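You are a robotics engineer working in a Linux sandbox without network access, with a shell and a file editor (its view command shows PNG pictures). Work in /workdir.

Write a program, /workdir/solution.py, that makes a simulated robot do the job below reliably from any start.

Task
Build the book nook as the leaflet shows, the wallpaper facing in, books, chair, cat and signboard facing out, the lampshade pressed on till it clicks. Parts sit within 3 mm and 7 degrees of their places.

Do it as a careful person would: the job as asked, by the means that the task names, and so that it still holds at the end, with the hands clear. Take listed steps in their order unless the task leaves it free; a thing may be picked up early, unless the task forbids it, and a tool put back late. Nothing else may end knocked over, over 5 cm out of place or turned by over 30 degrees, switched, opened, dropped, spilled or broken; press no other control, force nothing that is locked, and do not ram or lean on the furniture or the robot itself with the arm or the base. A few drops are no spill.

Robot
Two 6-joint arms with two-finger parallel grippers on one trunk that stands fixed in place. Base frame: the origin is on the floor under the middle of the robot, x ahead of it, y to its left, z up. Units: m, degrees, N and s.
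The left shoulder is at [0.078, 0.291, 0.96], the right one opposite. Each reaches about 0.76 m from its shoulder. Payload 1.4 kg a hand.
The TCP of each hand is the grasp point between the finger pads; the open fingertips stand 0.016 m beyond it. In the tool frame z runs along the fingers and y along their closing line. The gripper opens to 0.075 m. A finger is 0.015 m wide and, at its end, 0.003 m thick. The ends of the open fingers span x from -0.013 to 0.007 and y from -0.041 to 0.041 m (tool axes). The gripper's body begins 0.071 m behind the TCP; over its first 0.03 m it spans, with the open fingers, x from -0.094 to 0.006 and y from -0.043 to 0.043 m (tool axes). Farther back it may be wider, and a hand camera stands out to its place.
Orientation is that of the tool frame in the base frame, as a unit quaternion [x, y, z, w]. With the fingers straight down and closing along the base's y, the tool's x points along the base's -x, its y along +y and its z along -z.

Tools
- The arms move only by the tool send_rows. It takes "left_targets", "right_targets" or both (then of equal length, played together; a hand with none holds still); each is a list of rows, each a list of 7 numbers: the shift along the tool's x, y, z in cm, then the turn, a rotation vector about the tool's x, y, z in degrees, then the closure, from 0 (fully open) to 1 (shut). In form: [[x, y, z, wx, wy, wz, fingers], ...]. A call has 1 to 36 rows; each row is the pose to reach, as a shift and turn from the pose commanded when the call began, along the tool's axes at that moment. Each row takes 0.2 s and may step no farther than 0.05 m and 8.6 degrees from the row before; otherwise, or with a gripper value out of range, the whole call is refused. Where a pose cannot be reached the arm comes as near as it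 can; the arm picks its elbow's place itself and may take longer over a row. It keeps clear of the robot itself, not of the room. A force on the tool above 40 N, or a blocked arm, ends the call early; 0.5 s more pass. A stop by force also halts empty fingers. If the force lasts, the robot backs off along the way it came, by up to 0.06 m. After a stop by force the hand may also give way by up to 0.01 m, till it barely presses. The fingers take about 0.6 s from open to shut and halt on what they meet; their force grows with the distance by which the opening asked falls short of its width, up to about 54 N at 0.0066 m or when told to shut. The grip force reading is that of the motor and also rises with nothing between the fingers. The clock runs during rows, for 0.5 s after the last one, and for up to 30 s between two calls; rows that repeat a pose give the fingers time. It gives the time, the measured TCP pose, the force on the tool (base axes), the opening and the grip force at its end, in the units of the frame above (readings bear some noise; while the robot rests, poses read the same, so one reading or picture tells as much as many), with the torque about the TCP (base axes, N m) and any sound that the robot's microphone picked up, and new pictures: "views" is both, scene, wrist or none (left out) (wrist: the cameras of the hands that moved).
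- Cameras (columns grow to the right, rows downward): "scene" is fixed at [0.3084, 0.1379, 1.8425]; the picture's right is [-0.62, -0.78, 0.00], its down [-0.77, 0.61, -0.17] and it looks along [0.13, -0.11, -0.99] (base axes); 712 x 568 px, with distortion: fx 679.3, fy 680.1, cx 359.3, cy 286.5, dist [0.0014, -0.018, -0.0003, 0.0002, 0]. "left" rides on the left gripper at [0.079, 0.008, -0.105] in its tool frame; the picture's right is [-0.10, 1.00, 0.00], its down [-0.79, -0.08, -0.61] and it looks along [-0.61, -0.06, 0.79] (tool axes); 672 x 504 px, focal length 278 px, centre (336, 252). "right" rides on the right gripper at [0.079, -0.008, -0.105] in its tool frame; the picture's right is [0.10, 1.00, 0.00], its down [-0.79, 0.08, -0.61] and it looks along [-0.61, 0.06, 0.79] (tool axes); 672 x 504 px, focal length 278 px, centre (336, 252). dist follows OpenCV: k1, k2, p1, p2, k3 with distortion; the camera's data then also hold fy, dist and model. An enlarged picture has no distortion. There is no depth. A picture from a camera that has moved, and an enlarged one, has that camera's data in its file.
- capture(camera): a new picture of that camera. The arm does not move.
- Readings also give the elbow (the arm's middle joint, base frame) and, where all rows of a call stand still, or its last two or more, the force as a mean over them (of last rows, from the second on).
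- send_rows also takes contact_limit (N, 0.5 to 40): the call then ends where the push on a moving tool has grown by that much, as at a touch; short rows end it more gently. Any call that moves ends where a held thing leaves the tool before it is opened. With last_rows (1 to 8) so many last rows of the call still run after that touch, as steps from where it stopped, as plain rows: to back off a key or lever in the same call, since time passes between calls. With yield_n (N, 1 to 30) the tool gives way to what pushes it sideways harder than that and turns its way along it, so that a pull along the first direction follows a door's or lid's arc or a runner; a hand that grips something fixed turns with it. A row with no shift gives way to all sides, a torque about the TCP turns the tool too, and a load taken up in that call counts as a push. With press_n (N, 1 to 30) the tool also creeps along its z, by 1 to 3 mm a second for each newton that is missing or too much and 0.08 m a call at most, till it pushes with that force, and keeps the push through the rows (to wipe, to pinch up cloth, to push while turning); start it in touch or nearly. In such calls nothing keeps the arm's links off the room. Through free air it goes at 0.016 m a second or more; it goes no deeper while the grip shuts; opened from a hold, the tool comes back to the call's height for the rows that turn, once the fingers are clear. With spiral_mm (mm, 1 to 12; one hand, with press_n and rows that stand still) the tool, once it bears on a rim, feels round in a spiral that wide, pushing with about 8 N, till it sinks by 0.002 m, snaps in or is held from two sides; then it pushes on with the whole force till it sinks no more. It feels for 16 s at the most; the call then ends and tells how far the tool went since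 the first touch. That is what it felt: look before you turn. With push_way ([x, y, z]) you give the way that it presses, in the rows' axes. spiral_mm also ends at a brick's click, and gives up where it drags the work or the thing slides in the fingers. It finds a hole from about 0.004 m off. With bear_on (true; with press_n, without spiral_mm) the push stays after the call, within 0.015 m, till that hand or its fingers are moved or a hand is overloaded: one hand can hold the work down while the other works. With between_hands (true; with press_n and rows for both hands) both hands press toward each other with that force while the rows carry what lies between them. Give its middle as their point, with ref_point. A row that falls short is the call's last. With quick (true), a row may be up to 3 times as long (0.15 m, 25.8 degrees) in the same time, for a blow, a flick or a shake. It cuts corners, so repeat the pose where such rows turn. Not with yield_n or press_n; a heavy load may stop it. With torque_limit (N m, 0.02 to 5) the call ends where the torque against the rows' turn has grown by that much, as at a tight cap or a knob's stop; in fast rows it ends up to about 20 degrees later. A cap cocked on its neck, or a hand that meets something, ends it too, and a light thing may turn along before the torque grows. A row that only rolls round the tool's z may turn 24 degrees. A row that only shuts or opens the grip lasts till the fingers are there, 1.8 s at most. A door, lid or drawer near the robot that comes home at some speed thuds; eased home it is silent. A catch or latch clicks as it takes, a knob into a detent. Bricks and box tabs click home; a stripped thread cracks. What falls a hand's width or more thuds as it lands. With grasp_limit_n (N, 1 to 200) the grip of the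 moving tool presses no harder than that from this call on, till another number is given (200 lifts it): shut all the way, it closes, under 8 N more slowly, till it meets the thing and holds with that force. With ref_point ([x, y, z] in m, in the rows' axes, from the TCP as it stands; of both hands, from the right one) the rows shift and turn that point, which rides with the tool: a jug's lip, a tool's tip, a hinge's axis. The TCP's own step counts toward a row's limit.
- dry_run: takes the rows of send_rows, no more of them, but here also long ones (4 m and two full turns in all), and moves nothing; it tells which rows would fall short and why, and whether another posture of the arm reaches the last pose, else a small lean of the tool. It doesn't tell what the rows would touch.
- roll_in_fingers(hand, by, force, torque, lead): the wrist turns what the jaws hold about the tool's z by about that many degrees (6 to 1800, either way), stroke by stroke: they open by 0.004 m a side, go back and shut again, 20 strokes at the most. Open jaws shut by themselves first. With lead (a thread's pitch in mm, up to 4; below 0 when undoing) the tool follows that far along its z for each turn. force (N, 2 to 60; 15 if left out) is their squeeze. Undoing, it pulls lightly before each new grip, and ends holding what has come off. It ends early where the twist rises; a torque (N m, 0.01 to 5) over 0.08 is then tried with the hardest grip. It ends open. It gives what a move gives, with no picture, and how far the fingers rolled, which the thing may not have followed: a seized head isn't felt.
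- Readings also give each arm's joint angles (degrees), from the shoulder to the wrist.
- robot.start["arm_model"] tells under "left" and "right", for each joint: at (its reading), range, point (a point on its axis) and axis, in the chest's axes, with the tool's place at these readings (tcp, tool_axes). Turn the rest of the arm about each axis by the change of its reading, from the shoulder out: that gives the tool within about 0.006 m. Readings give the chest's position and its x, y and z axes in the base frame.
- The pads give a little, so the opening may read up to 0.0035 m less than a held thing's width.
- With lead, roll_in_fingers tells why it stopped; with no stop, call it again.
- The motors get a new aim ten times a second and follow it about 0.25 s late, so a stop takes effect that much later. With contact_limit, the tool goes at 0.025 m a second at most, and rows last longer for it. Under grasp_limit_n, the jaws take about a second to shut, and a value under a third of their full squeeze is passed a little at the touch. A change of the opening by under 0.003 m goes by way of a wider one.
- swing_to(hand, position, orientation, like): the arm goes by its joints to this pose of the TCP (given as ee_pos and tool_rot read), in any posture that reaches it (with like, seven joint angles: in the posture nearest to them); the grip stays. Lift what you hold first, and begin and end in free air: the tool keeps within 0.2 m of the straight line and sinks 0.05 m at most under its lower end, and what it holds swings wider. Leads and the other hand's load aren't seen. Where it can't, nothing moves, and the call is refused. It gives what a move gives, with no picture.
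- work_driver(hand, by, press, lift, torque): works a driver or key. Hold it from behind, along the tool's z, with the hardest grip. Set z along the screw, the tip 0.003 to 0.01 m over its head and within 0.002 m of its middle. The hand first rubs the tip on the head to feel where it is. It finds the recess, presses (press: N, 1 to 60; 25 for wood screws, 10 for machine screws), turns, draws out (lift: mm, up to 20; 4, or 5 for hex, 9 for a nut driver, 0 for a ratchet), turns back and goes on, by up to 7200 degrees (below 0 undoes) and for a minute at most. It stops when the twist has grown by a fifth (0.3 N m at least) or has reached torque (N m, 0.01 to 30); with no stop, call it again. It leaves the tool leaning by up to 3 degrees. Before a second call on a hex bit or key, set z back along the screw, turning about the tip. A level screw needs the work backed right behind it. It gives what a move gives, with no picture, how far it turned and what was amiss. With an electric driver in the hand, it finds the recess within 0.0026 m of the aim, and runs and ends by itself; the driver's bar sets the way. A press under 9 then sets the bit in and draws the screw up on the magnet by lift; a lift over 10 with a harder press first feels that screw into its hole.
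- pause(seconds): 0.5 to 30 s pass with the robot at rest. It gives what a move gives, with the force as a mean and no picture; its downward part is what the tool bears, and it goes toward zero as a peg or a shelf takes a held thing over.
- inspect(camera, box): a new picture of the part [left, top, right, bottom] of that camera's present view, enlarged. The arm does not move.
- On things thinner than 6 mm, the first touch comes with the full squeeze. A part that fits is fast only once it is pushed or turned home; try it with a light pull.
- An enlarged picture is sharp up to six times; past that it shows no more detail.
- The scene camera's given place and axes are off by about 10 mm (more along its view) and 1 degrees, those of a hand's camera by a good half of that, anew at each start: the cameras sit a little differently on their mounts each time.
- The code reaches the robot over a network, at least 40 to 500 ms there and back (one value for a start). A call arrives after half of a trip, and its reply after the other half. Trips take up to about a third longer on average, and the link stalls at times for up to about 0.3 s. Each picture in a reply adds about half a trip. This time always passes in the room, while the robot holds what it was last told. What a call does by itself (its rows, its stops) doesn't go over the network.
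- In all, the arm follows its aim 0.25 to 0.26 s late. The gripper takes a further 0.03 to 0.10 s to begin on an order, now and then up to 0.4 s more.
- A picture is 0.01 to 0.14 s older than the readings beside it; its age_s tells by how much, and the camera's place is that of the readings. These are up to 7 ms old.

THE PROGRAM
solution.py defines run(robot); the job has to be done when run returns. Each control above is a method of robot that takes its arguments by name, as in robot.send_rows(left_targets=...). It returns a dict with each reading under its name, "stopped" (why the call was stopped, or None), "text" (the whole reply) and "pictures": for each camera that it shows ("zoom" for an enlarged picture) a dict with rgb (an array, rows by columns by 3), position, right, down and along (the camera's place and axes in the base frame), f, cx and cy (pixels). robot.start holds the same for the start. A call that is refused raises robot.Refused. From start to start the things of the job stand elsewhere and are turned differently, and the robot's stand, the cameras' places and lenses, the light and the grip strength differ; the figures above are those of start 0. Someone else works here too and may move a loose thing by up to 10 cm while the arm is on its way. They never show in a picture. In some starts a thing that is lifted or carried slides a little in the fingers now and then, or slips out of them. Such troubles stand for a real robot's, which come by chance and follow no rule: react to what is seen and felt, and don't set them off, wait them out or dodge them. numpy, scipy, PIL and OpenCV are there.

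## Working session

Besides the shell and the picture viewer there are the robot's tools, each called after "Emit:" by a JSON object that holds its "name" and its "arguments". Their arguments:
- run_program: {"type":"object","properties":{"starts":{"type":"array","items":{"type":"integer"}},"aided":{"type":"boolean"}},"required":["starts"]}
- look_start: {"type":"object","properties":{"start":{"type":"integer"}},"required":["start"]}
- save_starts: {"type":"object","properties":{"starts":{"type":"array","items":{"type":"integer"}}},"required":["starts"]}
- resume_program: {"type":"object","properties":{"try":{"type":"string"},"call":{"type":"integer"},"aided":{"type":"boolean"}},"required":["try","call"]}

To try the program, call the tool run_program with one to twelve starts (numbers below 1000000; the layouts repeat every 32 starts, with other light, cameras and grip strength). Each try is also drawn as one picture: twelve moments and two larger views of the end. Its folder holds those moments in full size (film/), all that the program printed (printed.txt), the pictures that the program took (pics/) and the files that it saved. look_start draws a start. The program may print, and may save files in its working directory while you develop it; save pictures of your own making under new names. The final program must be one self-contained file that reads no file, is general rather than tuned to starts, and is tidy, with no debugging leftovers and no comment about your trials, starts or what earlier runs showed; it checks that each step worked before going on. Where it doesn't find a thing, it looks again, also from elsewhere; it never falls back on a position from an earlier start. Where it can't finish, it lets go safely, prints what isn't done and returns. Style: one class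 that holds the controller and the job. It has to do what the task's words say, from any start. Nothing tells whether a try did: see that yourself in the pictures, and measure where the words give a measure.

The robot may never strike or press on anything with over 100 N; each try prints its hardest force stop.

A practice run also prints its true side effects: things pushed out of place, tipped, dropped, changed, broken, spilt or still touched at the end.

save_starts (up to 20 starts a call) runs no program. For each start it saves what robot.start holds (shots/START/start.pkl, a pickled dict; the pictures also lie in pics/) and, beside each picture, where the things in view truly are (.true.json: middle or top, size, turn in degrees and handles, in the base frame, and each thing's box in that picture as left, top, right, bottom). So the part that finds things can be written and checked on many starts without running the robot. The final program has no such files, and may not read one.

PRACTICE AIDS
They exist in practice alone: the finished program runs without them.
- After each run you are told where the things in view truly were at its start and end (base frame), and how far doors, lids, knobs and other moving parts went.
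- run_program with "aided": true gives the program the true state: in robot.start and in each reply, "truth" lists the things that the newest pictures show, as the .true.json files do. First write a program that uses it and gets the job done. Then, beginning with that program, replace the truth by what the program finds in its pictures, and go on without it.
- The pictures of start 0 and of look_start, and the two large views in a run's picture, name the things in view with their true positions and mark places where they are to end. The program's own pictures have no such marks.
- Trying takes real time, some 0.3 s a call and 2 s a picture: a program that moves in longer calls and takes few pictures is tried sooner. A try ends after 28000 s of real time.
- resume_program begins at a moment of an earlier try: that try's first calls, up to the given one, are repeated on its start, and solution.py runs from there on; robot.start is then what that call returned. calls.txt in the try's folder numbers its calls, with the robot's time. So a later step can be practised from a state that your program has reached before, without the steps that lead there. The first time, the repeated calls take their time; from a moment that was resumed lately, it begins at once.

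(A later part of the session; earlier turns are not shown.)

```bash
cd /workdir && cat src/eyes.py src/belief.py && cat exp/dbg.py
```

```text
# ---------------------------------------------------------------- looking

def in_line(eye, targets, bodies):
    """The bodies that may stand before or right behind the targets, seen from the eye."""
    def cone(body):
        to = apply(body.pose, (body.shape.low + body.shape.high) / 2) - eye
        radius, distance = np.linalg.norm(body.shape.high - body.shape.low) / 2, np.linalg.norm(to)
        return to / distance, math.asin(radius / distance) if radius < distance else math.pi

    cones = [cone(target) for target in targets]
    return [body for body in bodies for other, wide in [cone(body)]
            if any(math.acos(np.clip(way @ other, -1, 1)) < width + wide + 0.02 for way, width in cones)]


def blur_of(view, bodies, covariance):
    """By how many pixels bodies may stand off their expected place, with this uncertainty of the first."""
    root, frame = np.linalg.cholesky(covariance), bodies[0].pose
    corners = np.concatenate([apply(inv(frame) @ body.pose, body.shape.corners) for body in bodies])
    pixels = view.project(apply(frame, corners))
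    seen = view.inside(pixels, -150) | ~view.inside(pixels, -150).any()
    shifts = [view.project(apply(frame @ from_vector(0.1 * v), corners)) - pixels for v in root.T]
    return float(np.median(10 * np.sqrt(np.square(shifts).sum((0, 2)))[seen]))


def with_model_error(fit, eye, body, size_error):
    """A fit's evidence and pull, weakened by what the drawn shape may differ from the real one."""
    size = np.linalg.norm(body.shape.high - body.shape.low) / 2
    sight = apply(inv(body.pose), eye)
    error = np.diag(np.r_[np.full(3, 0.1 * MM), np.full(3, 0.12 * MM / size)] ** 2)
    error[:3, :3] += np.outer(sight, sight) * (size_error / size) ** 2
    weaken = np.linalg.inv(np.eye(6) + fit.evidence @ error)
    return weaken @ fit.evidence, weaken @ (fit.evidence + fit.prior) @ fit.vector


def mat_balance(rgb):
    """What has to be added to a picture's log colours to give the mat its own colour."""
    level, balance = logs(rgb[::3, ::3]).reshape(-1, 3), np.zeros(3)
    for width in (0.15, 0.1, 0.06):
        mat = (np.abs(chroma(level + balance) - chroma(logs(MAT))) < width).all(1) & (level.mean(1) > 4)
        if mat.mean() > 0.02:
            balance = logs(MAT) - np.median(level[mat], 0)
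    return balance


def likeness(level, paint, width=0.1, sheens=(0, 20, 50)):
    """How well log colours agree with a paint, lit or shaded, with or without a sheen: from 0 to 1."""
    red, green, blue = np.moveaxis(level, -1, 0)
    bright = (red + green + blue) / 3
    variance = width ** 2 + (3.5 * np.exp(-bright)) ** 2
    misses = [((red - green - r + g) ** 2 + (blue - green - b + g) ** 2) / variance
              + (np.maximum(np.abs(bright - (r + g + b) / 3 + 0.2) - 0.55, 0) / 0.25) ** 2
              for r, g, b in [logs(np.add(paint, sheen)) for sheen in sheens]]
    return np.exp(-0.5 * np.min(misses, 0))


class Colours:
    """Judges by the colours in a view whether bodies stand at a place. What known bodies cover says nothing."""

    def __init__(self, view, known):
        self.view, self.level = view, logs(view.smooth) + view.balance
        self.mat = likeness(self.level, MAT, 0.055, (0,))
        covered = np.zeros(self.mat.shape, np.uint8)
        for points in [apply(body.pose, solid.points) for body in known for solid in body.shape.solids]:
            if ((points - view.eye) @ view.pose[:3, 2]).max() > 0.02:
                outline = cv2.convexHull(np.int32(np.clip(view.project(points), -2e4, 2e4) + 0.5))
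                cv2.fillConvexPoly(covered, outline, 1)
                cv2.polylines(covered, [outline], True, 1, 2)
        self.open = np.pad(1 - covered[1:-1, 1:-1], 1).astype(np.float32)
        self.maps = {}

    def agreement(self, paint):
        """A map that is high where the view has this paint; a paint of -1 is the mat, and of 0 any other."""
        if paint not in self.maps:
            like = likeness(self.level, paint) if paint[0] > 0 else 0.6
            self.maps[paint] = (self.open * (self.mat if paint[0] < 0 else (1 - self.mat) * like)).ravel()
        return self.maps[paint]

    def cells(self, points, motions):
        """The numbers of the pixels that show each point after each motion."""
        view = self.view
        rows = np.float32((inv(view.pose) @ motions)[:, :3].transpose(1, 0, 2)).reshape(-1, 4)
        *sides, depth = rows.dot(np.float32(np.c_[points, np.ones(len(points))].T)).reshape(3, len(motions), -1)
        column, row = (np.clip(side / np.maximum(depth, 1e-3) * f + centre + 0.5, 0, size - 1).astype(np.int32)
                       for side, f, centre, size in zip(sides, view.f.tolist(), view.centre.tolist(), view.size.tolist()))
        return row * int(view.size[0]) + column

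    def template(self, bodies, count):
        """Points on the bodies as the view would show them, with their paints, and on a rim of mat around them."""
        points = np.concatenate([apply(body.pose, body.shape.points) for body in bodies])
        rim = 3 * MM + 0.04 * np.ptp(points, axis=0).max()
        pixels = self.view.project(np.concatenate([points + rim * way for way in np.r_[np.eye(3), -np.eye(3)]]))
        pixels = np.clip(pixels, -self.view.size, 2 * self.view.size)
        area = max(cv2.contourArea(cv2.convexHull(np.float32(pixels))), 1)
        ticks = [np.arange(a, b + 1, math.sqrt(area / (4 * count))) for a, b in zip(pixels.min(0), pixels.max(0))]
        rays = self.view.rays(np.stack(np.meshgrid(*ticks), -1).reshape(-1, 2))
        depth, paints, _ = cast(self.view.eye, rays, bodies)
        grown = cast(self.view.eye, rays, bodies, -rim)[0]
        inner, random = np.isfinite(depth), np.random.default_rng(0)
        paints, depth = np.where(inner[:, None], np.nan_to_num(paints), -1), np.where(inner, depth, grown)
        some = np.concatenate([random.permutation(np.flatnonzero(k))[:count] for k in (inner, np.isfinite(grown) & ~inner)])
        return self.view.eye + rays[some] * depth[some, None], paints[some]

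    def scores(self, bodies, motions=np.eye(4)[None], count=130):
        """For each motion of the bodies: how well the view agrees with them, and the share of them in sight."""
        points, paints = self.template(bodies, count)
        cells, inner = self.cells(points, motions), paints[:, 0] >= 0
        agreed, seen = np.zeros(cells.shape, np.float32), self.open.ravel()[cells]
        for paint in np.unique(paints, axis=0):
            same = (paints == paint).all(1)
            agreed[:, same] = self.agreement(tuple(paint))[cells[:, same]]
        body, rim = (agreed[:, k].sum(1) / (0.85 * seen[:, k].sum(1) + 0.15 * k.sum() + 1e-6) for k in (inner, ~inner))
        return body * (0.35 + 0.65 * rim), seen[:, inner].sum(1) / max(inner.sum(), 1)

    def align(self, bodies, at, covariance, tries=400, rounds=5):
        """The score and the pose, near this one, at which the view agrees best with bodies given around the origin."""
        random, mean, root = np.random.default_rng(0), np.zeros(6), np.linalg.cholesky(covariance)
        weigh = np.linalg.inv(root).T
        for _ in range(rounds):
            there, vectors = at @ from_vector(mean), mean + random.normal(size=(tries, 6)) @ root.T
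            scores = self.scores([Body(body.shape, there @ body.pose) for body in bodies],
                                 at @ from_vectors(vectors) @ inv(there), 150)[0]
            best = np.argsort(0.002 * np.square(vectors @ weigh).sum(1) - scores)[:tries // 16]
            mean, root = vectors[best].mean(0), np.linalg.cholesky(np.cov(vectors[best].T) + 0.2 * root @ root.T)
        return scores[best].mean(), at @ from_vector(mean)

    def search(self, bodies, symmetry, mat_outline):
        """The likeliest poses on the table, best first, for bodies that are given around the origin."""
        points = np.concatenate([apply(body.pose, body.shape.points) for body in bodies])
        size, z = np.ptp(points, axis=0)[:2], TABLE_Z - points[:, 2].min()
        pitch = 1.5 * MM + 0.05 * size.min()
        places = np.stack(np.meshgrid(np.arange(0.2, 0.85, pitch), np.arange(-0.65, 0.8, pitch), z), -1).reshape(-1, 3)
        places = places[self.view.inside(self.view.project(places)) & (inside(mat_outline, places) > 4 * MM + 0.2 * size.min())]
        if not len(places):
            return []
        core = [(x, y, points[:, 2].mean()) for x, y in itertools.product(np.linspace(-0.24, 0.24, 4) * size.min(), repeat=2)]
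        filled = (self.open * (1 - self.mat)).ravel()[self.cells(core, from_vectors(places))].mean(1)
        places, rough, fine = places[filled >= min(0.3, filled.max())], [], []
        middle, step = places.mean(0), 15 * RAD if size.max() < 0.1 else 10 * RAD
        for yaw in np.arange(0, 2 * math.pi / symmetry - 1e-6, step) if symmetry else [0]:
            there = [Body(body.shape, upright(*middle, yaw) @ body.pose) for body in bodies]
            scores = self.scores(there, from_vectors(places - middle), 50)[0]
            rough += [(scores[k], places[k], yaw) for k in np.argsort(-scores)[:100]]
        deviations = spread(1.5 * pitch / MM, 0.01, 0.01, 12 if symmetry else 0.01)
        while rough and len(fine) < 4:
            _, place, yaw = max(rough, key=lambda entry: entry[0])
            fine.append(self.align(bodies, upright(*place, yaw), np.diag(deviations ** 2)))
            rough = [entry for entry in rough if math.dist(entry[1], place) > 0.7 * size.min()]
        return sorted(fine, key=lambda entry: -entry[0])


def outline_of_mat(view):
    """Corners of the mat, as far as the view shows it."""
    mat = np.uint8(likeness(logs(view.smooth) + view.balance, MAT, 0.06, (0,)) > 0.4)
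    _, labels, stats, _ = cv2.connectedComponentsWithStats(cv2.morphologyEx(mat, cv2.MORPH_OPEN, np.ones((5, 5))))
    areas = stats[1:, cv2.CC_STAT_AREA]
    pixels = np.argwhere(np.isin(labels, 1 + np.flatnonzero(areas > 0.08 * areas.max())))[:, ::-1]
    return view.on_level(cv2.convexHull(np.float32(pixels))[:, 0], TABLE_Z)[:, :2]


def inside(outline, points):
    """How far points lie inside a convex outline, seen from above."""
    planes = ConvexHull(outline).equations
    return -(points[..., :2] @ planes[:, :2].T + planes[:, 2]).max(-1)


def books_in_front(view, shelf):
    """Whether the books are at a shelf's -y, judged by the long side that the view shows."""
    side = np.sign(apply(inv(shelf), view.eye)[1])
    points = np.stack(np.meshgrid(np.linspace(-22, 22, 60), side * 9.95, np.linspace(10, 22, 7)), -1)[0] * MM
    level = logs(view.sample(view.project(apply(shelf, points))))
    pattern = np.median(np.abs(level[3:] - level[:-3]).mean((0, 2)))
    return (pattern > 0.1) == (side < 0)


# ---------------------------------------------------------------- what is known of the places

def slight(T):
    """Shift and rotation vector of a pose that is nearly none."""
    return np.array([*T[:3, 3], (T[2, 1] - T[1, 2]) / 2, (T[0, 2] - T[2, 0]) / 2, (T[1, 0] - T[0, 1]) / 2])


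def spread(level, height, tilt, yaw):
    """Six deviations from millimetres and degrees."""
    return np.array([level * MM, level * MM, height * MM, tilt * RAD, tilt * RAD, yaw * RAD])


def as_root(deviations):
    """The root of a covariance, from itself or from six independent deviations."""
    return np.diag(deviations) if np.ndim(deviations) == 1 else deviations


class Belief:
    """One Kalman filter over the errors of the arms, the cameras and the things' poses, in named blocks."""

    def __init__(self):
        self.blocks, self.mean, self.covariance = {}, np.zeros(0), np.zeros((0, 0))

    def __getitem__(self, key):
        return self.mean[self.blocks[key]]

    def reset(self, key, deviations):
        if key not in self.blocks:
            self.blocks[key] = slice(len(self.mean), len(self.mean) + len(deviations))
            self.mean = np.pad(self.mean, (0, len(deviations)))
            self.covariance = np.pad(self.covariance, (0, len(deviations)))
        self.fade(key, np.zeros(len(deviations)), deviations)

    def fade(self, key, kept, deviations):
        """Keeps these shares of a block's values and adds new errors of these sizes."""
        block, root = self.blocks[key], as_root(deviations)
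        self.mean[block] *= kept
        self.covariance[block] *= np.reshape(kept, (-1, 1))
        self.covariance[:, block] *= kept
        self.covariance[block, block] += root @ root.T

    def linear(self, function, keys):
        """A pose that depends on these blocks, and its derivative in its own frame."""
        T = function()
        back, slope = inv(T), np.zeros((6, len(self.mean)))
        for key in set(keys):
            for i in range(self.blocks[key].start, self.blocks[key].stop):
                self.mean[i] += 1e-5
                slope[:, i] = slight(back @ function()) / 1e-5
                self.mean[i] -= 1e-5
        return T, slope

    def variance(self, slope):
        return slope @ self.covariance @ slope.T

    def replace(self, key, slope):
        """Makes a block the error of a pose with this derivative."""
        block, cross, own = self.blocks[key], slope @ self.covariance, self.variance(slope)
        self.mean[block] = 0
        self.covariance[block], self.covariance[:, block] = cross, cross.T
        self.covariance[block, block] = own

    def learn(self, slope, information, pull):
        """Takes in a measurement, given as its information matrix and that matrix times its value."""
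        cross = self.covariance @ slope.T
        gain = cross @ np.linalg.inv(np.eye(len(slope)) + information @ slope @ cross)
        self.mean += gain @ pull
        self.covariance -= gain @ information @ cross.T
        self.covariance = (self.covariance + self.covariance.T) / 2


class Thing:
    """A thing of the kit where it is believed to be: on the table, on another thing or in a hand."""

    def __init__(self, kind, belief):
        self.kind, self.name, self.shape, self.belief = kind, kind.name, kind.shape, belief
        self.parent, self.local, self.seated = None, None, False
        self.mishaps = np.zeros((2, len(kind.holds)))
        belief.reset(self.name, np.ones(6))

    @property
    def known(self):
        return self.local is not None and getattr(self.parent, "known", True)

    @property
    def keys(self):
        return [self.name] + (self.parent.keys if self.parent else [])

    @property
    def relative(self):
        return self.local @ from_vector(self.belief[self.name])

    @property
    def pose(self):
        return self.parent.pose @ self.relative if self.parent else self.relative

    @property
    def body(self):
        return Body(self.shape, self.pose, self.name)

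    @property
    def leaning(self):
        """How far a wall's top stands behind its foot."""
        return -WALL * MM * self.relative[2, 1]

    def put(self, parent, local, deviations):
        """Starts afresh from a pose in the parent's frame."""
        self.parent, self.local = parent, local
        self.belief.reset(self.name, deviations)

    def hand_over(self, parent):
        """Changes the parent, and keeps the pose and all that is known of it."""
        local, slope = self.belief.linear(lambda: inv(parent.pose) @ self.pose if parent else self.pose,
                                          self.keys + (parent.keys if parent else []))
        self.parent, self.local = parent, local
        self.belief.replace(self.name, slope)

    def loosen(self, deviations):
        self.belief.fade(self.name, np.ones(6), deviations)

    def in_grip(self, *deviations):
        """How millimetres along and degrees about the tool's axes, at the finger pads, move the held thing."""
        pad = inv(self.relative) @ shift(*PAD)
        axes = np.block([[pad[:3, :3], np.cross(pad[:3, 3], pad[:3, :3].T).T], [np.zeros((3, 3)), pad[:3, :3]]])
        return axes * deviations * np.repeat((MM, RAD), 3)

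    def settle(self):
        """Takes the thing to stand on the table, under the place where it is."""
        at = self.pose
        self.put(None, upright(*at[:2, 3], TABLE_Z - self.shape.low[2], yaw_of(at)),
                 spread(2, 0.3, 0.05, 2 if self.kind.symmetry else 0.05))

import time, pickle, sys; SENDS=open('sends.pkl','wb')
LOG=open('log.txt','w'); FITS=open('fits.pkl','wb')
SC=np.array([1e3,1e3,1e3,1/RAD,1/RAD,1/RAD]); J=[None]
def log(*a):
    LOG.write(' '.join(np.array2string(x,precision=1 if np.abs(x).max()>.5 else 2,suppress_small=True,max_line_width=200) if isinstance(x,np.ndarray) else f'{x:.3g}' if isinstance(x,float) else str(x) for x in a)+'\n'); LOG.flush()
NPIC=[0]; NCALL=[0]
CLOCK=[0]; LAST=[None]
def clock(job=None): return round(CLOCK[0])
class Counted:
    def __init__(s,r): s.r=r; s.start=r.start; s.Refused=r.Refused
    def __getattr__(s,n):
        def f(**k):
            NCALL[0]+=1; r=getattr(s.r,n)(**k); s.last=r
            if 'clock' in r and n!='inspect': CLOCK[0]=r['clock']; LAST[0]=r
            extra=[l for l in r.get('text','').split('\n') if not l.startswith(('left_','right_','left joints','right joints','chest','clock','stops so far','picture','zoom','Picture'))and l.strip()]
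            if n!='inspect' and (extra or r.get('stopped')): log('      call',NCALL[0],r.get('stopped'),str(extra)[:300])
            return r
        return f
def patch(name):
    def deco(f):
        old=getattr(BookNook,name); setattr(BookNook,name,lambda *a,**k:f(old,*a,**k))
    return deco
@patch('__init__')
def _(old,self,robot): J[0]=self; old(self,Counted(robot))
@patch('picture')
def _(old,self,eye,*a,**k):
    v=old(self,eye,*a,**k); NPIC[0]+=1; v.n=NPIC[0]; v.call=NCALL[0]; v.drawn={}; return v
def draw(view,name,f):
    if f.count>12:
        view.drawn[name]=visible_edges(view,[Body(b.shape,f.motion@b.pose) for b in f.bodies],f.others,900)[1]
    im=(255*(view.rgb[:,:,::-1]/255)**0.75).astype(np.uint8)
    for i,px in enumerate(view.drawn.values()):
        for u in np.round(px).astype(int): im[u[1],u[0]]=[(255,255,0),(255,0,255),(0,255,255),(0,255,0)][i%4]
    cv2.imwrite(f'p{view.n:03d}.jpg',im,[1,88])
@patch('fit')
def _(old,self,eye,view,thing,*a,**k):
    t=time.process_time(); f=old(self,eye,view,thing,*a,**k)
    log(f'      fit p{view.n} {eye.side[0]} {thing.name} {f.support:.2f} n{f.count} d',f.vector*SC,'sd',np.sqrt(np.diag(f.covariance))*SC,f'{time.process_time()-t:.1f}s')
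    if thing.name not in view.drawn: draw(view,thing.name,f)
    return f
@patch('accept')
def _(old,self,eye,view,thing,f):
    draw(view,thing.name,f); old(self,eye,view,thing,f)
    pickle.dump(dict(n=view.n,call=view.call,name=thing.name,eye=getattr(eye,'side','scene'),cam=eye.camera,pose=thing.pose,held=isinstance(thing.parent,Arm),support=f.support,balance=view.balance,
       hand=(eye.pose,eye.gap) if isinstance(eye,Arm) else None,others=[(b.name,b.pose) for b in f.others if b.name]),FITS); FITS.flush()
def told(name,show):
    @patch(name)
    def _(old,self,*a,**k):
        log(f'{"  "*DEPTH[0]}> {name}',*show(*a),f't{clock()} c{NCALL[0]} cpu{time.process_time():.0f}'); DEPTH[0]+=1
        try: return old(self,*a,**k)
        finally: DEPTH[0]-=1
DEPTH=[0]
def xyz(T): return np.r_[T[:3,3]*1e3,yaw_of(T)/RAD]
for n_,s_ in dict(survey=lambda:(),review=lambda:(),calibrate=lambda a:(a.side,),examine=lambda p:(p.name,),explore=lambda m,v:([t.name for t in m],),
    take=lambda a,t,k:(a.side,t.name,'lean',LEANS[k%len(LEANS)],'head',t.kind.grips[k].heading,'skew',t.kind.grips[k].skew,xyz(t.pose)),
    mount=lambda a,p:(p.name,'gap',a.gap*1e3,'in hand',to_vector(inv(turn(1,math.pi))@p.relative)*SC),set_down=lambda a,s,c:(xyz(s[0]),len(s)),slide=lambda b,h,g:(b.name,xyz(b.pose),xyz(g)),let_go=lambda a,p:(),right=lambda w:(w.leaning*1e3,)).items(): told(n_,s_)
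@patch('recognise')
def _(old,self,eye,view,thing,*a):
    r=old(self,eye,view,thing,*a); log('    recognise',thing.name,float(r[0]),xyz(r[1])); return r
def miss(job,part):
    M=inv(job.seat(part))@part.pose; M=M@min(part.kind.turns,key=lambda T:abs(yaw_of(M@T))); return to_vector(M)*SC
@patch('look')
def _(old,self,arm,part):
    before=miss(self,part); r=old(self,arm,part); log('    look',f'p{NPIC[0]}',part.name,'before',before,'after',miss(self,part),'' if r else 'UNSEEN'); return r
@patch('watch')
def _(old,self,part):
    before=miss(self,part); old(self,part); log('    WATCH',f'p{NPIC[0]}',part.name,'before',before,'after',miss(self,part))
_books=books_in_front
def books_in_front(view,shelf):
    side = np.sign(apply(inv(shelf), view.eye)[1])
    points = np.stack(np.meshgrid(np.linspace(-22, 22, 60), side * 9.95, np.linspace(10, 22, 7)), -1)[0] * MM
    level = logs(view.sample(view.project(apply(shelf, points))))
    log('    books p%d'%view.n,float(np.median(np.abs(level[3:] - level[:-3]).mean((0, 2)))),side); return _books(view,shelf)
def save(job,name):
    S=dict(b=(job.belief.blocks,job.belief.mean,job.belief.covariance),n=NPIC[0],calls=NCALL[0],
      things={n:(getattr(t.parent,'name',getattr(t.parent,'side',None)),t.local,t.seated) for n,t in job.things.items()},
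      arms=[dict({k:v for k,v in vars(a).items() if k not in('robot','belief','reply','lens','load')},load=a.load.name if a.load else None) for a in job.arms],
      scene=(job.scene.lens.given,job.scene.balance),extra={k:v for k,v in vars(job).items() if k not in('robot','belief','arms','scene','things','floor','parts','rack','shade','setbacks','lost','ghosts')},
      layout=dict(mat=job.mat,poses={t.name:t.pose for t in job.things.values() if t.known}))
    pickle.dump(S,open(name,'wb'))
def load(job,name):
    S=pickle.load(open(name,'rb')); job.belief.blocks,job.belief.mean,job.belief.covariance=S['b']; NPIC[0]=S['n']; NCALL[0]=S['calls']; par=dict(job.things,**{a.side:a for a in job.arms})
    for n,(p,l,s) in S['things'].items(): t=job.things[n]; t.parent=par.get(p); t.local=l; t.seated=s
    for a,d in zip(job.arms,S['arms']): vars(a).update(d); a.load=job.things.get(a.load)
    job.scene.lens.given,job.scene.balance=S['scene']; vars(job).update(S['extra'])
@patch('step')
def _(old,self):
    save(self,f's{NCALL[0]:04d}.pkl'); return old(self)
def calib(job):
    for arm in job.arms:
        b=job.belief[arm.side+' joints']; log(arm.side,'offsets',b[:6]/RAD,'sag',b[6:9]*100,'backlash',b[9:12]/RAD,'eye',job.belief[arm.side+' eye']*SC,'lag',arm.lag/RAD,'fric',arm.friction/RAD)
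@patch('send')
def _(old,job,self,aims,*a,**k):
    q0,a0,lag,fr=self.angles,self.solve(self.aim)[0],self.lag,self.friction
    try: old(job,self,aims,*a,**k)
    finally:
        pickle.dump(dict(side=self.side,call=NCALL[0],q0=q0,a0=a0,aims=self.solve(np.array(aims))[0],q=self.angles,lag=lag,fr=fr,load=getattr(self.load,'name',None),by=sys._getframe(3).f_code.co_name,F=LAST[0][self.side+'_force'],coarse=self.own_angles(LAST[0][self.side+'_joint angles']),gap=self.gap),SENDS); SENDS.flush()
_tr=Trouble.__init__
def _t(self,text,lost=None): log('!! TROUBLE',text,f't{clock()} c{NCALL[0]} p{NPIC[0]}'); _tr(self,text,lost)
Trouble.__init__=_t
@patch('get_to_know')
def _(old,self):
    old(self); log('get_to_know ok'); calib(self); save(self,'end.pkl')
@patch('approve')
def _(old,self,arm,part):
    try: old(self,arm,part)
    finally:
        if part.known: log('    APPROVE',f'p{NPIC[0]}',part.name,part.seated,miss(self,part))
_print=print
def print(*a):
    import traceback
    if isinstance(a[-1],Exception) and not isinstance(a[-1],Trouble): log('Traceback',traceback.format_exc()[-900:]); log('END exc')
    _print(*a)
_run=run
def run(robot):
    import traceback
    try: _run(robot)
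    except Exception: log('Traceback',traceback.format_exc()[-700:]); print(traceback.format_exc()[-80:])
    job=J[0]; save(job,'last.pkl'); log('END',f't{clock()} c{NCALL[0]} p{NPIC[0]} cpu{time.process_time():.0f} rss{__import__("resource").getrusage(0).ru_maxrss//1024}',[p.name for p in job.parts if not p.seated]); print('seated',sum(p.seated for p in job.parts))
```

```bash
cd /workdir && grep -n "mount picture wall" -A 60 runs/036_start15/log.txt | head -130 | cut -c1-220
```

```text
611:> mount picture wall gap 4.2 in hand [-65.    0.3 -95.1  58.1  -0.2 170.2] t867 c457 cpu65
612-      fit p184 l floor 0.90 n28 d [ 0.9 -2.   1.6 -0.   0.   0.3] sd [2.  1.7 1.5 0.2 0.3 0.3] 0.1s
613-      fit p184 l window wall 0.99 n155 d [ 0.2   0.03 -0.18 -0.06 -0.08  0.06] sd [0.47 0.46 0.35 0.16 0.19 0.19] 0.0s
614-      fit p184 l picture wall 0.73 n106 d [-0.09  0.37 -0.47  0.37 -0.    0.19] sd [0.6 0.5 0.4 0.3 0.2 0.3] 0.0s
615-      fit p184 l picture wall 0.74 n108 d [-0.04  0.27 -0.47  0.38 -0.01  0.3 ] sd [0.7 2.4 0.4 1.2 0.2 1.2] 0.0s
616-    look p184 picture wall before [ 1.3  5.3 23.7 -0.3  1.2 -0.1] after [ 3.7  6.6 21.9 -0.   1.1 -0.2] 
617-      fit p185 l floor 0.93 n53 d [ 0.3 -0.8  0.2  0.  -0.   0. ] sd [1.4 1.2 1.1 0.2 0.2 0.2] 0.1s
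618-      fit p185 l window wall 0.98 n132 d [ 0.3  -0.06  0.05 -0.01 -0.11 -0.06] sd [0.34 0.42 0.32 0.14 0.13 0.15] 0.0s
619-      fit p185 l picture wall 0.70 n106 d [-0.02 -0.02 -0.26  0.07  0.05  0.03] sd [0.6 0.5 0.3 0.3 0.2 0.3] 0.0s
620-      fit p185 l picture wall 0.72 n108 d [ 0.04 -0.37 -0.35  0.08  0.01  0.37] sd [0.7 2.4 0.3 1.2 0.2 1.2] 0.0s
621-    look p185 picture wall before [-0.2  7.4 23.  -4.9  0.2 -0.3] after [ 0.6  7.7 22.8 -4.8  0.2 -0.2] 
622-      fit p186 l floor 0.91 n47 d [-0.3  0.1  0.8  0.  -0.  -0.1] sd [1.2 1.1 0.9 0.2 0.2 0.2] 0.1s
623-      fit p186 l window wall 0.98 n136 d [ 0.15 -0.02 -0.02  0.03  0.07  0.04] sd [0.28 0.46 0.34 0.13 0.12 0.14] 0.0s
624-      fit p186 l picture wall 0.76 n106 d [-0.21 -0.19 -0.14  0.05  0.09  0.19] sd [0.6 0.6 0.3 0.3 0.2 0.3] 0.0s
625-      fit p186 l picture wall 0.77 n105 d [-0.2 -0.9 -0.2  0.1  0.1  0.8] sd [0.7 2.4 0.3 1.2 0.2 1.2] 0.0s
626-    look p186 picture wall before [-2.1  1.6 22.7 -6.   0.5 -0. ] after [-2.5  1.2 22.  -6.   0.6  0.2] 
627-      fit p187 l floor 0.83 n44 d [-0.3 -0.3  0.7 -0.1  0.  -0.1] sd [1.2 1.1 0.9 0.2 0.2 0.2] 0.1s
628-      fit p187 l window wall 1.00 n138 d [ 0.11 -0.02 -0.17  0.02  0.06  0.07] sd [0.28 0.46 0.34 0.13 0.11 0.14] 0.0s
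629-      fit p187 l picture wall 0.77 n106 d [-0.2  -0.43 -0.18  0.05  0.03  0.38] sd [0.6 0.5 0.3 0.3 0.2 0.3] 0.0s
630-      fit p187 l picture wall 0.76 n105 d [-0.2 -0.6 -0.2  0.   0.   0.5] sd [0.6 2.4 0.3 1.2 0.2 1.2] 0.0s
631-    look p187 picture wall before [-0.9  1.5 22.8 -5.9  0.1 -0.2] after [-0.7  0.9 22.2 -5.9  0.   0.2] 
632-      fit p188 l floor 0.90 n38 d [-1.5  0.9  0.2  0.1 -0.  -0.6] sd [1.5 1.3 1.1 0.2 0.2 0.3] 0.1s
633-      fit p188 l window wall 0.99 n139 d [ 0.21 -0.02 -0.13 -0.01  0.2   0.22] sd [0.6 0.7 0.4 2.5 0.2 0.5] 0.0s
634-      fit p188 l picture wall 0.70 n107 d [-0.3 -1.1 -0.2 -0.7  0.1  0.2] sd [0.6 0.5 0.3 0.3 0.2 0.3] 0.0s
635-      fit p188 l picture wall 0.71 n106 d [-0.1 -1.3 -0.1 -0.7  0.1  0.3] sd [0.6 2.4 0.3 1.2 0.2 1.2] 0.0s
636-    look p188 picture wall before [-2.6  4.6 13.5 -5.1  1.  -0.4] after [-4.3  2.  13.5 -5.8  1.1  0.3] 
637-      fit p189 l floor 0.38 n41 d [-0.24 -0.44  0.16 -0.03 -0.08 -0.33] sd [0.8 0.8 0.6 0.1 0.2 0.2] 0.1s
638-      fit p189 l floor 0.48 n44 d [-0.1 -1.8  0.   0.  -0.  -1.3] sd [4.1 4.1 0.6 0.1 0.2 2. ] 0.1s
639-      fit p189 l floor 0.50 n44 d [-0.1 -1.8 -0.   0.  -0.  -1.5] sd [20.  20.   0.6  0.1  0.2  6. ] 0.1s
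640-      fit p189 l window wall 0.43 n131 d [ 2.6  2.1 -1.5  0.1 -0.4 -0.2] sd [0.8 1.  0.5 0.3 0.2 0.3] 0.0s
641-      fit p189 l window wall 0.92 n123 d [ 1.   0.2  0.  -4.3 -0.3 -0.4] sd [1.  1.1 0.6 2.5 0.3 0.6] 0.0s
642-      fit p189 l floor 0.59 n135 d [-0.5 -0.1  0.3 -0.1  0.1 -0.3] sd [0.6 0.8 0.4 0.1 0.1 0.2] 0.1s
643-      fit p189 l floor 0.57 n141 d [-0.8 -0.9 -0.1 -0.1  0.1 -0.6] sd [4.  4.1 0.4 0.1 0.1 2. ] 0.1s
644-      fit p189 l floor 0.56 n143 d [-0.8 -0.7 -0.1 -0.   0.1 -0.6] sd [20.  20.   0.4  0.1  0.1  6. ] 0.1s
645-!! TROUBLE the floor is not where it was t906 c480 p189
646-> review t908 c481 cpu67
647-      fit p191 s floor 0.71 n618 d [ 0.19 -0.13 -0.3   0.2  -0.04  0.36] sd [5.4 5.5 0.6 0.1 0.1 3.7] 0.1s
648-      fit p191 s floor 0.28 n733 d [-0.21 -0.07 -0.27 -0.01  0.01  0.26] sd [5.4 5.5 0.6 0.1 0.1 3.7] 0.1s
649-    recognise floor 1.18 [394.8  17.5 755.   98.7]
650-      fit p191 s floor 0.67 n585 d [ 0.02 -0.   -0.2   0.08 -0.03 -0.06] sd [5.4 5.5 0.6 0.1 0.1 3.7] 0.1s
651-      fit p191 s window wall 0.86 n172 d [-0.6 -0.3 -0.3  0.2  0.   0.1] sd [0.5 0.7 0.7 0.4 0.2 0.3] 0.0s
652-  > explore [] t921 c485 cpu69
653:> mount picture wall gap 3.8 in hand [ -65.     1.5  -95.4  -57.7    1.  -169.8] t921 c485 cpu69
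654-      fit p192 l floor 0.45 n21 d [ 0.2 -2.1  0.6 -0.2  0.1  0.3] sd [2.  1.6 1.5 0.2 0.3 0.3] 0.1s
655-      fit p192 l floor 0.42 n19 d [-0.6  4.6 -3.2  0.2 -0.4  1.5] sd [4.5 4.3 1.5 0.2 0.3 2. ] 0.1s
656-      fit p192 l floor 0.29 n25 d [  7.4 -17.5   0.8  -0.    0.1 -11.1] sd [20.1 20.1  1.5  0.2  0.3  6. ] 0.1s
657-      fit p192 l window wall 0.97 n155 d [ 0.6 -2.3  1.5 -0.2 -0.   0.4] sd [1.9 1.7 1.3 0.3 0.3 0.3] 0.0s
658-      fit p192 l floor 0.89 n99 d [-0.3  1.   0.1  0.2  0.  -0.1] sd [0.4 1.  0.5 0.2 0.1 0.2] 0.1s
659-      fit p192 l picture wall 0.73 n105 d [-0.1  0.7 -0.1  0.6  0.   0.1] sd [0.5 0.6 0.3 0.3 0.2 0.3] 0.0s
660-      fit p192 l picture wall 0.74 n99 d [-0.2  0.8 -0.1  0.6  0.  -0. ] sd [0.5 2.4 0.3 1.2 0.2 1.2] 0.0s
661-    look p192 picture wall before [ 3.3  3.5 23.5 -0.7  1.2 -0.1] after [ 4.7  4.7 21.5 -0.3  1.2 -0.1] 
662-      fit p193 l floor 0.36 n77 d [-0.6 -0.4  0.9 -0.1  0.  -0.1] sd [1.4 1.2 1.1 0.2 0.2 0.2] 0.1s
663-      fit p193 l floor 0.38 n68 d [-0.  -2.2  0.6 -0.   0.1 -1.4] sd [4.2 4.2 1.1 0.2 0.2 2. ] 0.1s
664-      fit p193 l floor 0.34 n83 d [-1.8 -1.4 -1.4  0.2 -0.5  2.3] sd [20.1 20.   1.1  0.2  0.2  6. ] 0.1s
665-      fit p193 l window wall 0.88 n123 d [ 0.  -0.6  0.4 -0.  -0.   0.1] sd [1.4 1.3 1.  0.2 0.2 0.2] 0.0s
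666-      fit p193 l floor 0.57 n140 d [-0.29  0.12  0.16  0.01  0.   -0.14] sd [0.4 0.7 0.5 0.2 0.1 0.2] 0.1s
667-      fit p193 l floor 0.62 n137 d [-0.34 -0.29  0.02 -0.01 -0.01 -0.25] sd [4.  4.1 0.5 0.2 0.1 2. ] 0.1s
668-      fit p193 l floor 0.62 n121 d [-1.5  0.6 -0.   0.1 -0.2  0.6] sd [20.  20.   0.5  0.2  0.1  6. ] 0.1s
669-!! TROUBLE the floor is not where it was t938 c490 p193
670-> review t940 c491 cpu70
671-      fit p195 s floor 0.69 n643 d [ 0.1 -0.7 -0.3  0.1 -0.  -0.2] sd [5.4 5.5 0.6 0.1 0.1 3.7] 0.1s
672-      fit p195 s floor 0.30 n739 d [-0.01  0.44 -0.36 -0.01  0.01 -0.31] sd [5.4 5.5 0.6 0.1 0.1 3.7] 0.1s
673-    recognise floor 1.17 [394.8  17.4 755.   98.7]
674-      fit p195 s floor 0.69 n579 d [ 0.02 -0.   -0.14  0.07 -0.02 -0.04] sd [5.4 5.5 0.6 0.1 0.1 3.7] 0.1s
675-      fit p195 s window wall 0.85 n172 d [-0.18 -0.09 -0.23  0.01 -0.02  0.02] sd [0.3 0.4 0.6 0.2 0.1 0.1] 0.0s
676-  > explore [] t952 c495 cpu72
677:> mount picture wall gap 3.8 in hand [ -65.     0.8  -95.4  -57.6    0.2 -169.5] t952 c495 cpu72
678-      fit p196 l floor 0.33 n18 d [ 1.4 -2.3  0.9 -0.2  0.   0.3] sd [2.  1.6 1.5 0.2 0.3 0.3] 0.1s
679-      fit p196 l floor 0.16 n49 d [-7.6 -1.   0.1 -0.1  0.3  1.6] sd [4.5 4.3 1.5 0.2 0.3 2. ] 0.1s
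680-      fit p196 l floor 0.06 n67 d [-20.6   6.1   1.8  -0.1   0.2   5.2] sd [20.1 20.1  1.5  0.2  0.3  6. ] 0.1s
681-      fit p196 l window wall 0.99 n153 d [ 0.9 -2.8  1.2 -0.2  0.   0.4] sd [1.9 1.7 1.3 0.3 0.3 0.3] 0.0s
682-      fit p196 l floor 0.86 n99 d [-0.2  0.9  0.   0.2  0.  -0.1] sd [0.3 0.9 0.5 0.2 0.1 0.2] 0.1s
683-      fit p196 l picture wall 0.74 n103 d [-0.1  -0.07 -0.1   0.12  0.02  0.04] sd [0.5 0.5 0.2 0.3 0.2 0.3] 0.0s
684-      fit p196 l picture wall 0.75 n98 d [-0.1 -0.5 -0.1  0.1  0.   0.5] sd [0.5 2.4 0.3 1.2 0.2 1.2] 0.0s
685-    look p196 picture wall before [ 1.6  3.6 23.3 -0.1  1.2  0.1] after [ 3.8  4.7 21.6 -0.1  1.2 -0.1] 
686-      fit p197 l floor 0.29 n78 d [-1.7 -0.4 -0.2 -0.   0.2 -0. ] sd [1.4 1.2 1.1 0.2 0.2 0.2] 0.1s
687-      fit p197 l floor 0.40 n56 d [ 0.4 -2.6  0.2 -0.  -0.1 -1.5] sd [4.2 4.2 1.1 0.2 0.2 2. ] 0.1s
688-      fit p197 l floor 0.33 n82 d [-2.  -1.6 -1.6  0.2 -0.5  1.9] sd [20.  20.   1.1  0.2  0.2  6. ] 0.1s
689-      fit p197 l window wall 0.89 n123 d [ 0.35 -0.23  0.29 -0.03 -0.05 -0.04] sd [1.4 1.2 1.  0.2 0.2 0.2] 0.0s
690-      fit p197 l floor 0.63 n128 d [-0.39 -0.14  0.23 -0.1   0.05 -0.2 ] sd [0.4 0.7 0.4 0.1 0.1 0.1] 0.1s
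691-      fit p197 l floor 0.62 n130 d [-0.7 -0.8 -0.1 -0.1  0.1 -0.5] sd [4.  4.1 0.4 0.1 0.1 2. ] 0.1s
692-      fit p197 l floor 0.60 n133 d [-0.7 -0.8 -0.2 -0.   0.1 -0.5] sd [20.  20.   0.4  0.1  0.1  6. ] 0.1s
693-      fit p197 l picture wall 0.80 n107 d [-0.01 -0.06 -0.13  0.09 -0.02  0.11] sd [0.5 0.5 0.2 0.3 0.2 0.3] 0.0s
694-      fit p197 l picture wall 0.77 n99 d [-0.06  0.07 -0.08  0.08  0.01 -0.02] sd [0.5 2.4 0.3 1.2 0.2 1.2] 0.0s
695-    look p197 picture wall before [-1.   5.8 22.7 -5.1  0.3 -0.4] after [-0.9  5.7 22.2 -5.   0.2 -0.2] 
696-      fit p198 l floor 0.37 n54 d [-1.  -0.2  0.4 -0.1  0.1 -0.1] sd [1.1 1.  0.9 0.1 0.2 0.2] 0.1s
697-      fit p198 l floor 0.45 n55 d [-1.  -1.2  0.3 -0.1  0.  -1. ] sd [4.2 4.1 0.9 0.1 0.2 2. ] 0.1s
698-      fit p198 l floor 0.20 n82 d [  0.1 -10.8  -0.7   0.1  -0.2   2.2] sd [20.  20.   0.9  0.1  0.2  6. ] 0.1s
699-      fit p198 l window wall 0.87 n129 d [-0.38 -0.05  0.05 -0.02  0.15  0.1 ] sd [1.1 1.  0.8 0.2 0.2 0.2] 0.0s
700-      fit p198 l floor 0.63 n123 d [-0.5  0.4  0.3 -0.   0.1 -0.2] sd [0.3 0.6 0.4 0.1 0.1 0.1] 0.1s
701-      fit p198 l floor 0.67 n126 d [-0.6 -0.2 -0.  -0.   0.1 -0.4] sd [4.  4.  0.4 0.1 0.1 2. ] 0.1s
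702-      fit p198 l floor 0.67 n121 d [-0.6 -0.2  0.  -0.   0.1 -0.4] sd [20.  20.   0.4  0.1  0.1  6. ] 0.1s
703-      fit p198 l picture wall 0.76 n106 d [-0.38  0.03 -0.03  0.03  0.15 -0.03] sd [0.5 0.5 0.2 0.3 0.2 0.3] 0.0s
704-      fit p198 l picture wall 0.77 n106 d [-0.46  0.13 -0.    0.05  0.19 -0.09] sd [0.5 2.4 0.3 1.2 0.2 1.2] 0.0s
705-    look p198 picture wall before [-1.1  1.8 22.3 -5.9 -0.  -0.2] after [-1.9  1.  21.8 -6.1  0.1 -0.1] 
706-      fit p199 l floor 0.45 n47 d [-0.24 -0.08  0.22 -0.02 -0.08 -0.22] sd [1.1 1.  0.9 0.2 0.2 0.2] 0.1s
707-      fit p199 l floor 0.46 n48 d [-0.2 -1.  -0.2  0.  -0.1 -0.7] sd [4.2 4.1 0.9 0.2 0.2 2. ] 0.1s
708-      fit p199 l floor 0.28 n58 d [-0.2 -5.6  0.  -0.  -0.  -0.3] sd [20.  20.   0.9  0.2  0.2  6. ] 0.1s
709-      fit p199 l window wall 0.89 n131 d [ 0.28 -0.07 -0.11  0.02 -0.02  0.06] sd [1.1 1.  0.8 0.2 0.2 0.2] 0.0s
710-      fit p199 l floor 0.70 n120 d [-0.38  0.23  0.19  0.01  0.04 -0.19] sd [0.3 0.6 0.4 0.1 0.1 0.1] 0.1s
711-      fit p199 l floor 0.69 n121 d [-0.6 -0.6 -0.1 -0.   0.1 -0.5] sd [4.  4.1 0.4 0.1 0.1 2. ] 0.1s
712-      fit p199 l floor 0.71 n121 d [-0.6 -0.5 -0.2  0.   0.1 -0.4] sd [20.  20.   0.4  0.1  0.1  6. ] 0.1s
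713-      fit p199 l picture wall 0.77 n101 d [-0.12 -0.13 -0.07 -0.04  0.02  0.06] sd [0.5 0.5 0.2 0.3 0.2 0.3] 0.0s
714-      fit p199 l picture wall 0.78 n102 d [-0.03 -0.21 -0.04 -0.06  0.02  0.1 ] sd [0.5 2.4 0.3 1.2 0.2 1.2] 0.0s
715-    look p199 picture wall before [-0.1  1.2 21.8 -6.   0.2 -0.3] after [-0.4  1.  21.8 -6.1  0.2 -0.1] 
716-      fit p200 l floor 0.26 n96 d [-3.   0.5  0.9 -0.1  0.2 -0.5] sd [1.4 1.3 1.  0.2 0.2 0.3] 0.1s
717-      fit p200 l floor 0.21 n109 d [-4.8 -3.1  0.   0.   0.2  2.1] sd [4.2 4.2 1.  0.2 0.2 2. ] 0.1s
718-      fit p200 l floor 0.10 n59 d [ -6.8 -15.5   0.2  -0.    0.1   2.4] sd [20.1 20.   1.   0.2  0.2  6. ] 0.1s
719-      fit p200 l window wall 0.93 n122 d [-2.5  0.3  0.1 -0.1 -0.   0.5] sd [1.5 1.4 0.9 2.5 0.3 0.6] 0.0s
720-      fit p200 l floor 0.55 n142 d [-0.9  0.1  0.4 -0.1  0.1 -0.4] sd [0.7 1.1 0.4 0.1 0.1 0.3] 0.1s
721-      fit p200 l floor 0.57 n135 d [-1.  -0.4  0.  -0.   0.1 -0.6] sd [4.1 4.1 0.4 0.1 0.1 2. ] 0.1s
722-      fit p200 l floor 0.58 n134 d [-1.  -0.4 -0.1  0.   0.1 -0.6] sd [20.  20.   0.4  0.1  0.1  6. ] 0.1s
723-!! TROUBLE the floor is not where it was t998 c518 p200
724-> review t1000 c519 cpu76
725-      fit p202 s floor 0.59 n633 d [ 0.8  1.2 -0.3  0.  -0.   0.6] sd [5.4 5.5 0.6 0.1 0.1 3.7] 0.1s
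726-      fit p202 s floor 0.26 n730 d [-0.5 -1.2 -0.4 -0.   0.   0.7] sd [5.4 5.5 0.6 0.1 0.1 3.7] 0.1s
727-    recognise floor 1.04 [390.2  11.2 755.   98.1]
728-      fit p202 s floor 0.67 n582 d [-0.11 -0.06 -0.27  0.04 -0.04  0.03] sd [5.4 5.5 0.6 0.1 0.1 3.7] 0.1s
729-      fit p202 s window wall 0.35 n225 d [ 1.  -0.7 -0.1  1.6  0.3 -0.3] sd [0.5 0.5 0.6 0.4 0.2 0.3] 0.0s
730-      fit p202 s window wall 0.89 n180 d [ 0.8 -0.5 -0.4  4.   0.2 -0.4] sd [0.7 0.7 0.7 2.5 0.3 0.6] 0.0s
731-  > explore [] t1012 c523 cpu77
732:> mount picture wall gap 3.6 in hand [ -64.7    1.   -95.6  -57.4    0.2 -169.3] t1012 c523 cpu77
733-      fit p203 l floor 0.68 n19 d [-0.  -2.2  0.4 -0.2  0.2  0.3] sd [2.  1.6 1.5 0.2 0.3 0.3] 0.1s
734-      fit p203 l floor 0.73 n20 d [-0.1 -2.4  0.7 -0.1 -0.1  0.2] sd [4.5 4.3 1.5 0.2 0.3 2. ] 0.1s
735-      fit p203 l floor 0.77 n18 d [-0.1 -3.4 -0.8 -0.2 -0.1  0.3] sd [20.1 20.1  1.5  0.2  0.3  6. ] 0.1s
736-      fit p203 l window wall 0.99 n160 d [ 0.  -1.9  1.3 -0.2  0.2  0.4] sd [1.9 1.7 1.4 0.3 0.4 0.3] 0.0s
737-      fit p203 l floor 0.94 n98 d [-0.32  0.37 -0.03  0.16  0.04 -0.22] sd [0.4 1.  0.5 0.2 0.1 0.2] 0.0s
738-      fit p203 l picture wall 0.75 n98 d [-0.12 -0.04 -0.13  0.01 -0.    0.02] sd [0.5 0.6 0.2 0.3 0.1 0.3] 0.0s
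739-      fit p203 l picture wall 0.76 n97 d [-0.03 -0.46 -0.04  0.    0.    0.4 ] sd [0.5 2.4 0.3 1.2 0.2 1.2] 0.0s
740-    look p203 picture wall before [ 0.8  5.3 23.3  0.1  1.4  0. ] after [ 2.5  5.4 21.6 -0.1  1.3 -0.1] 
```

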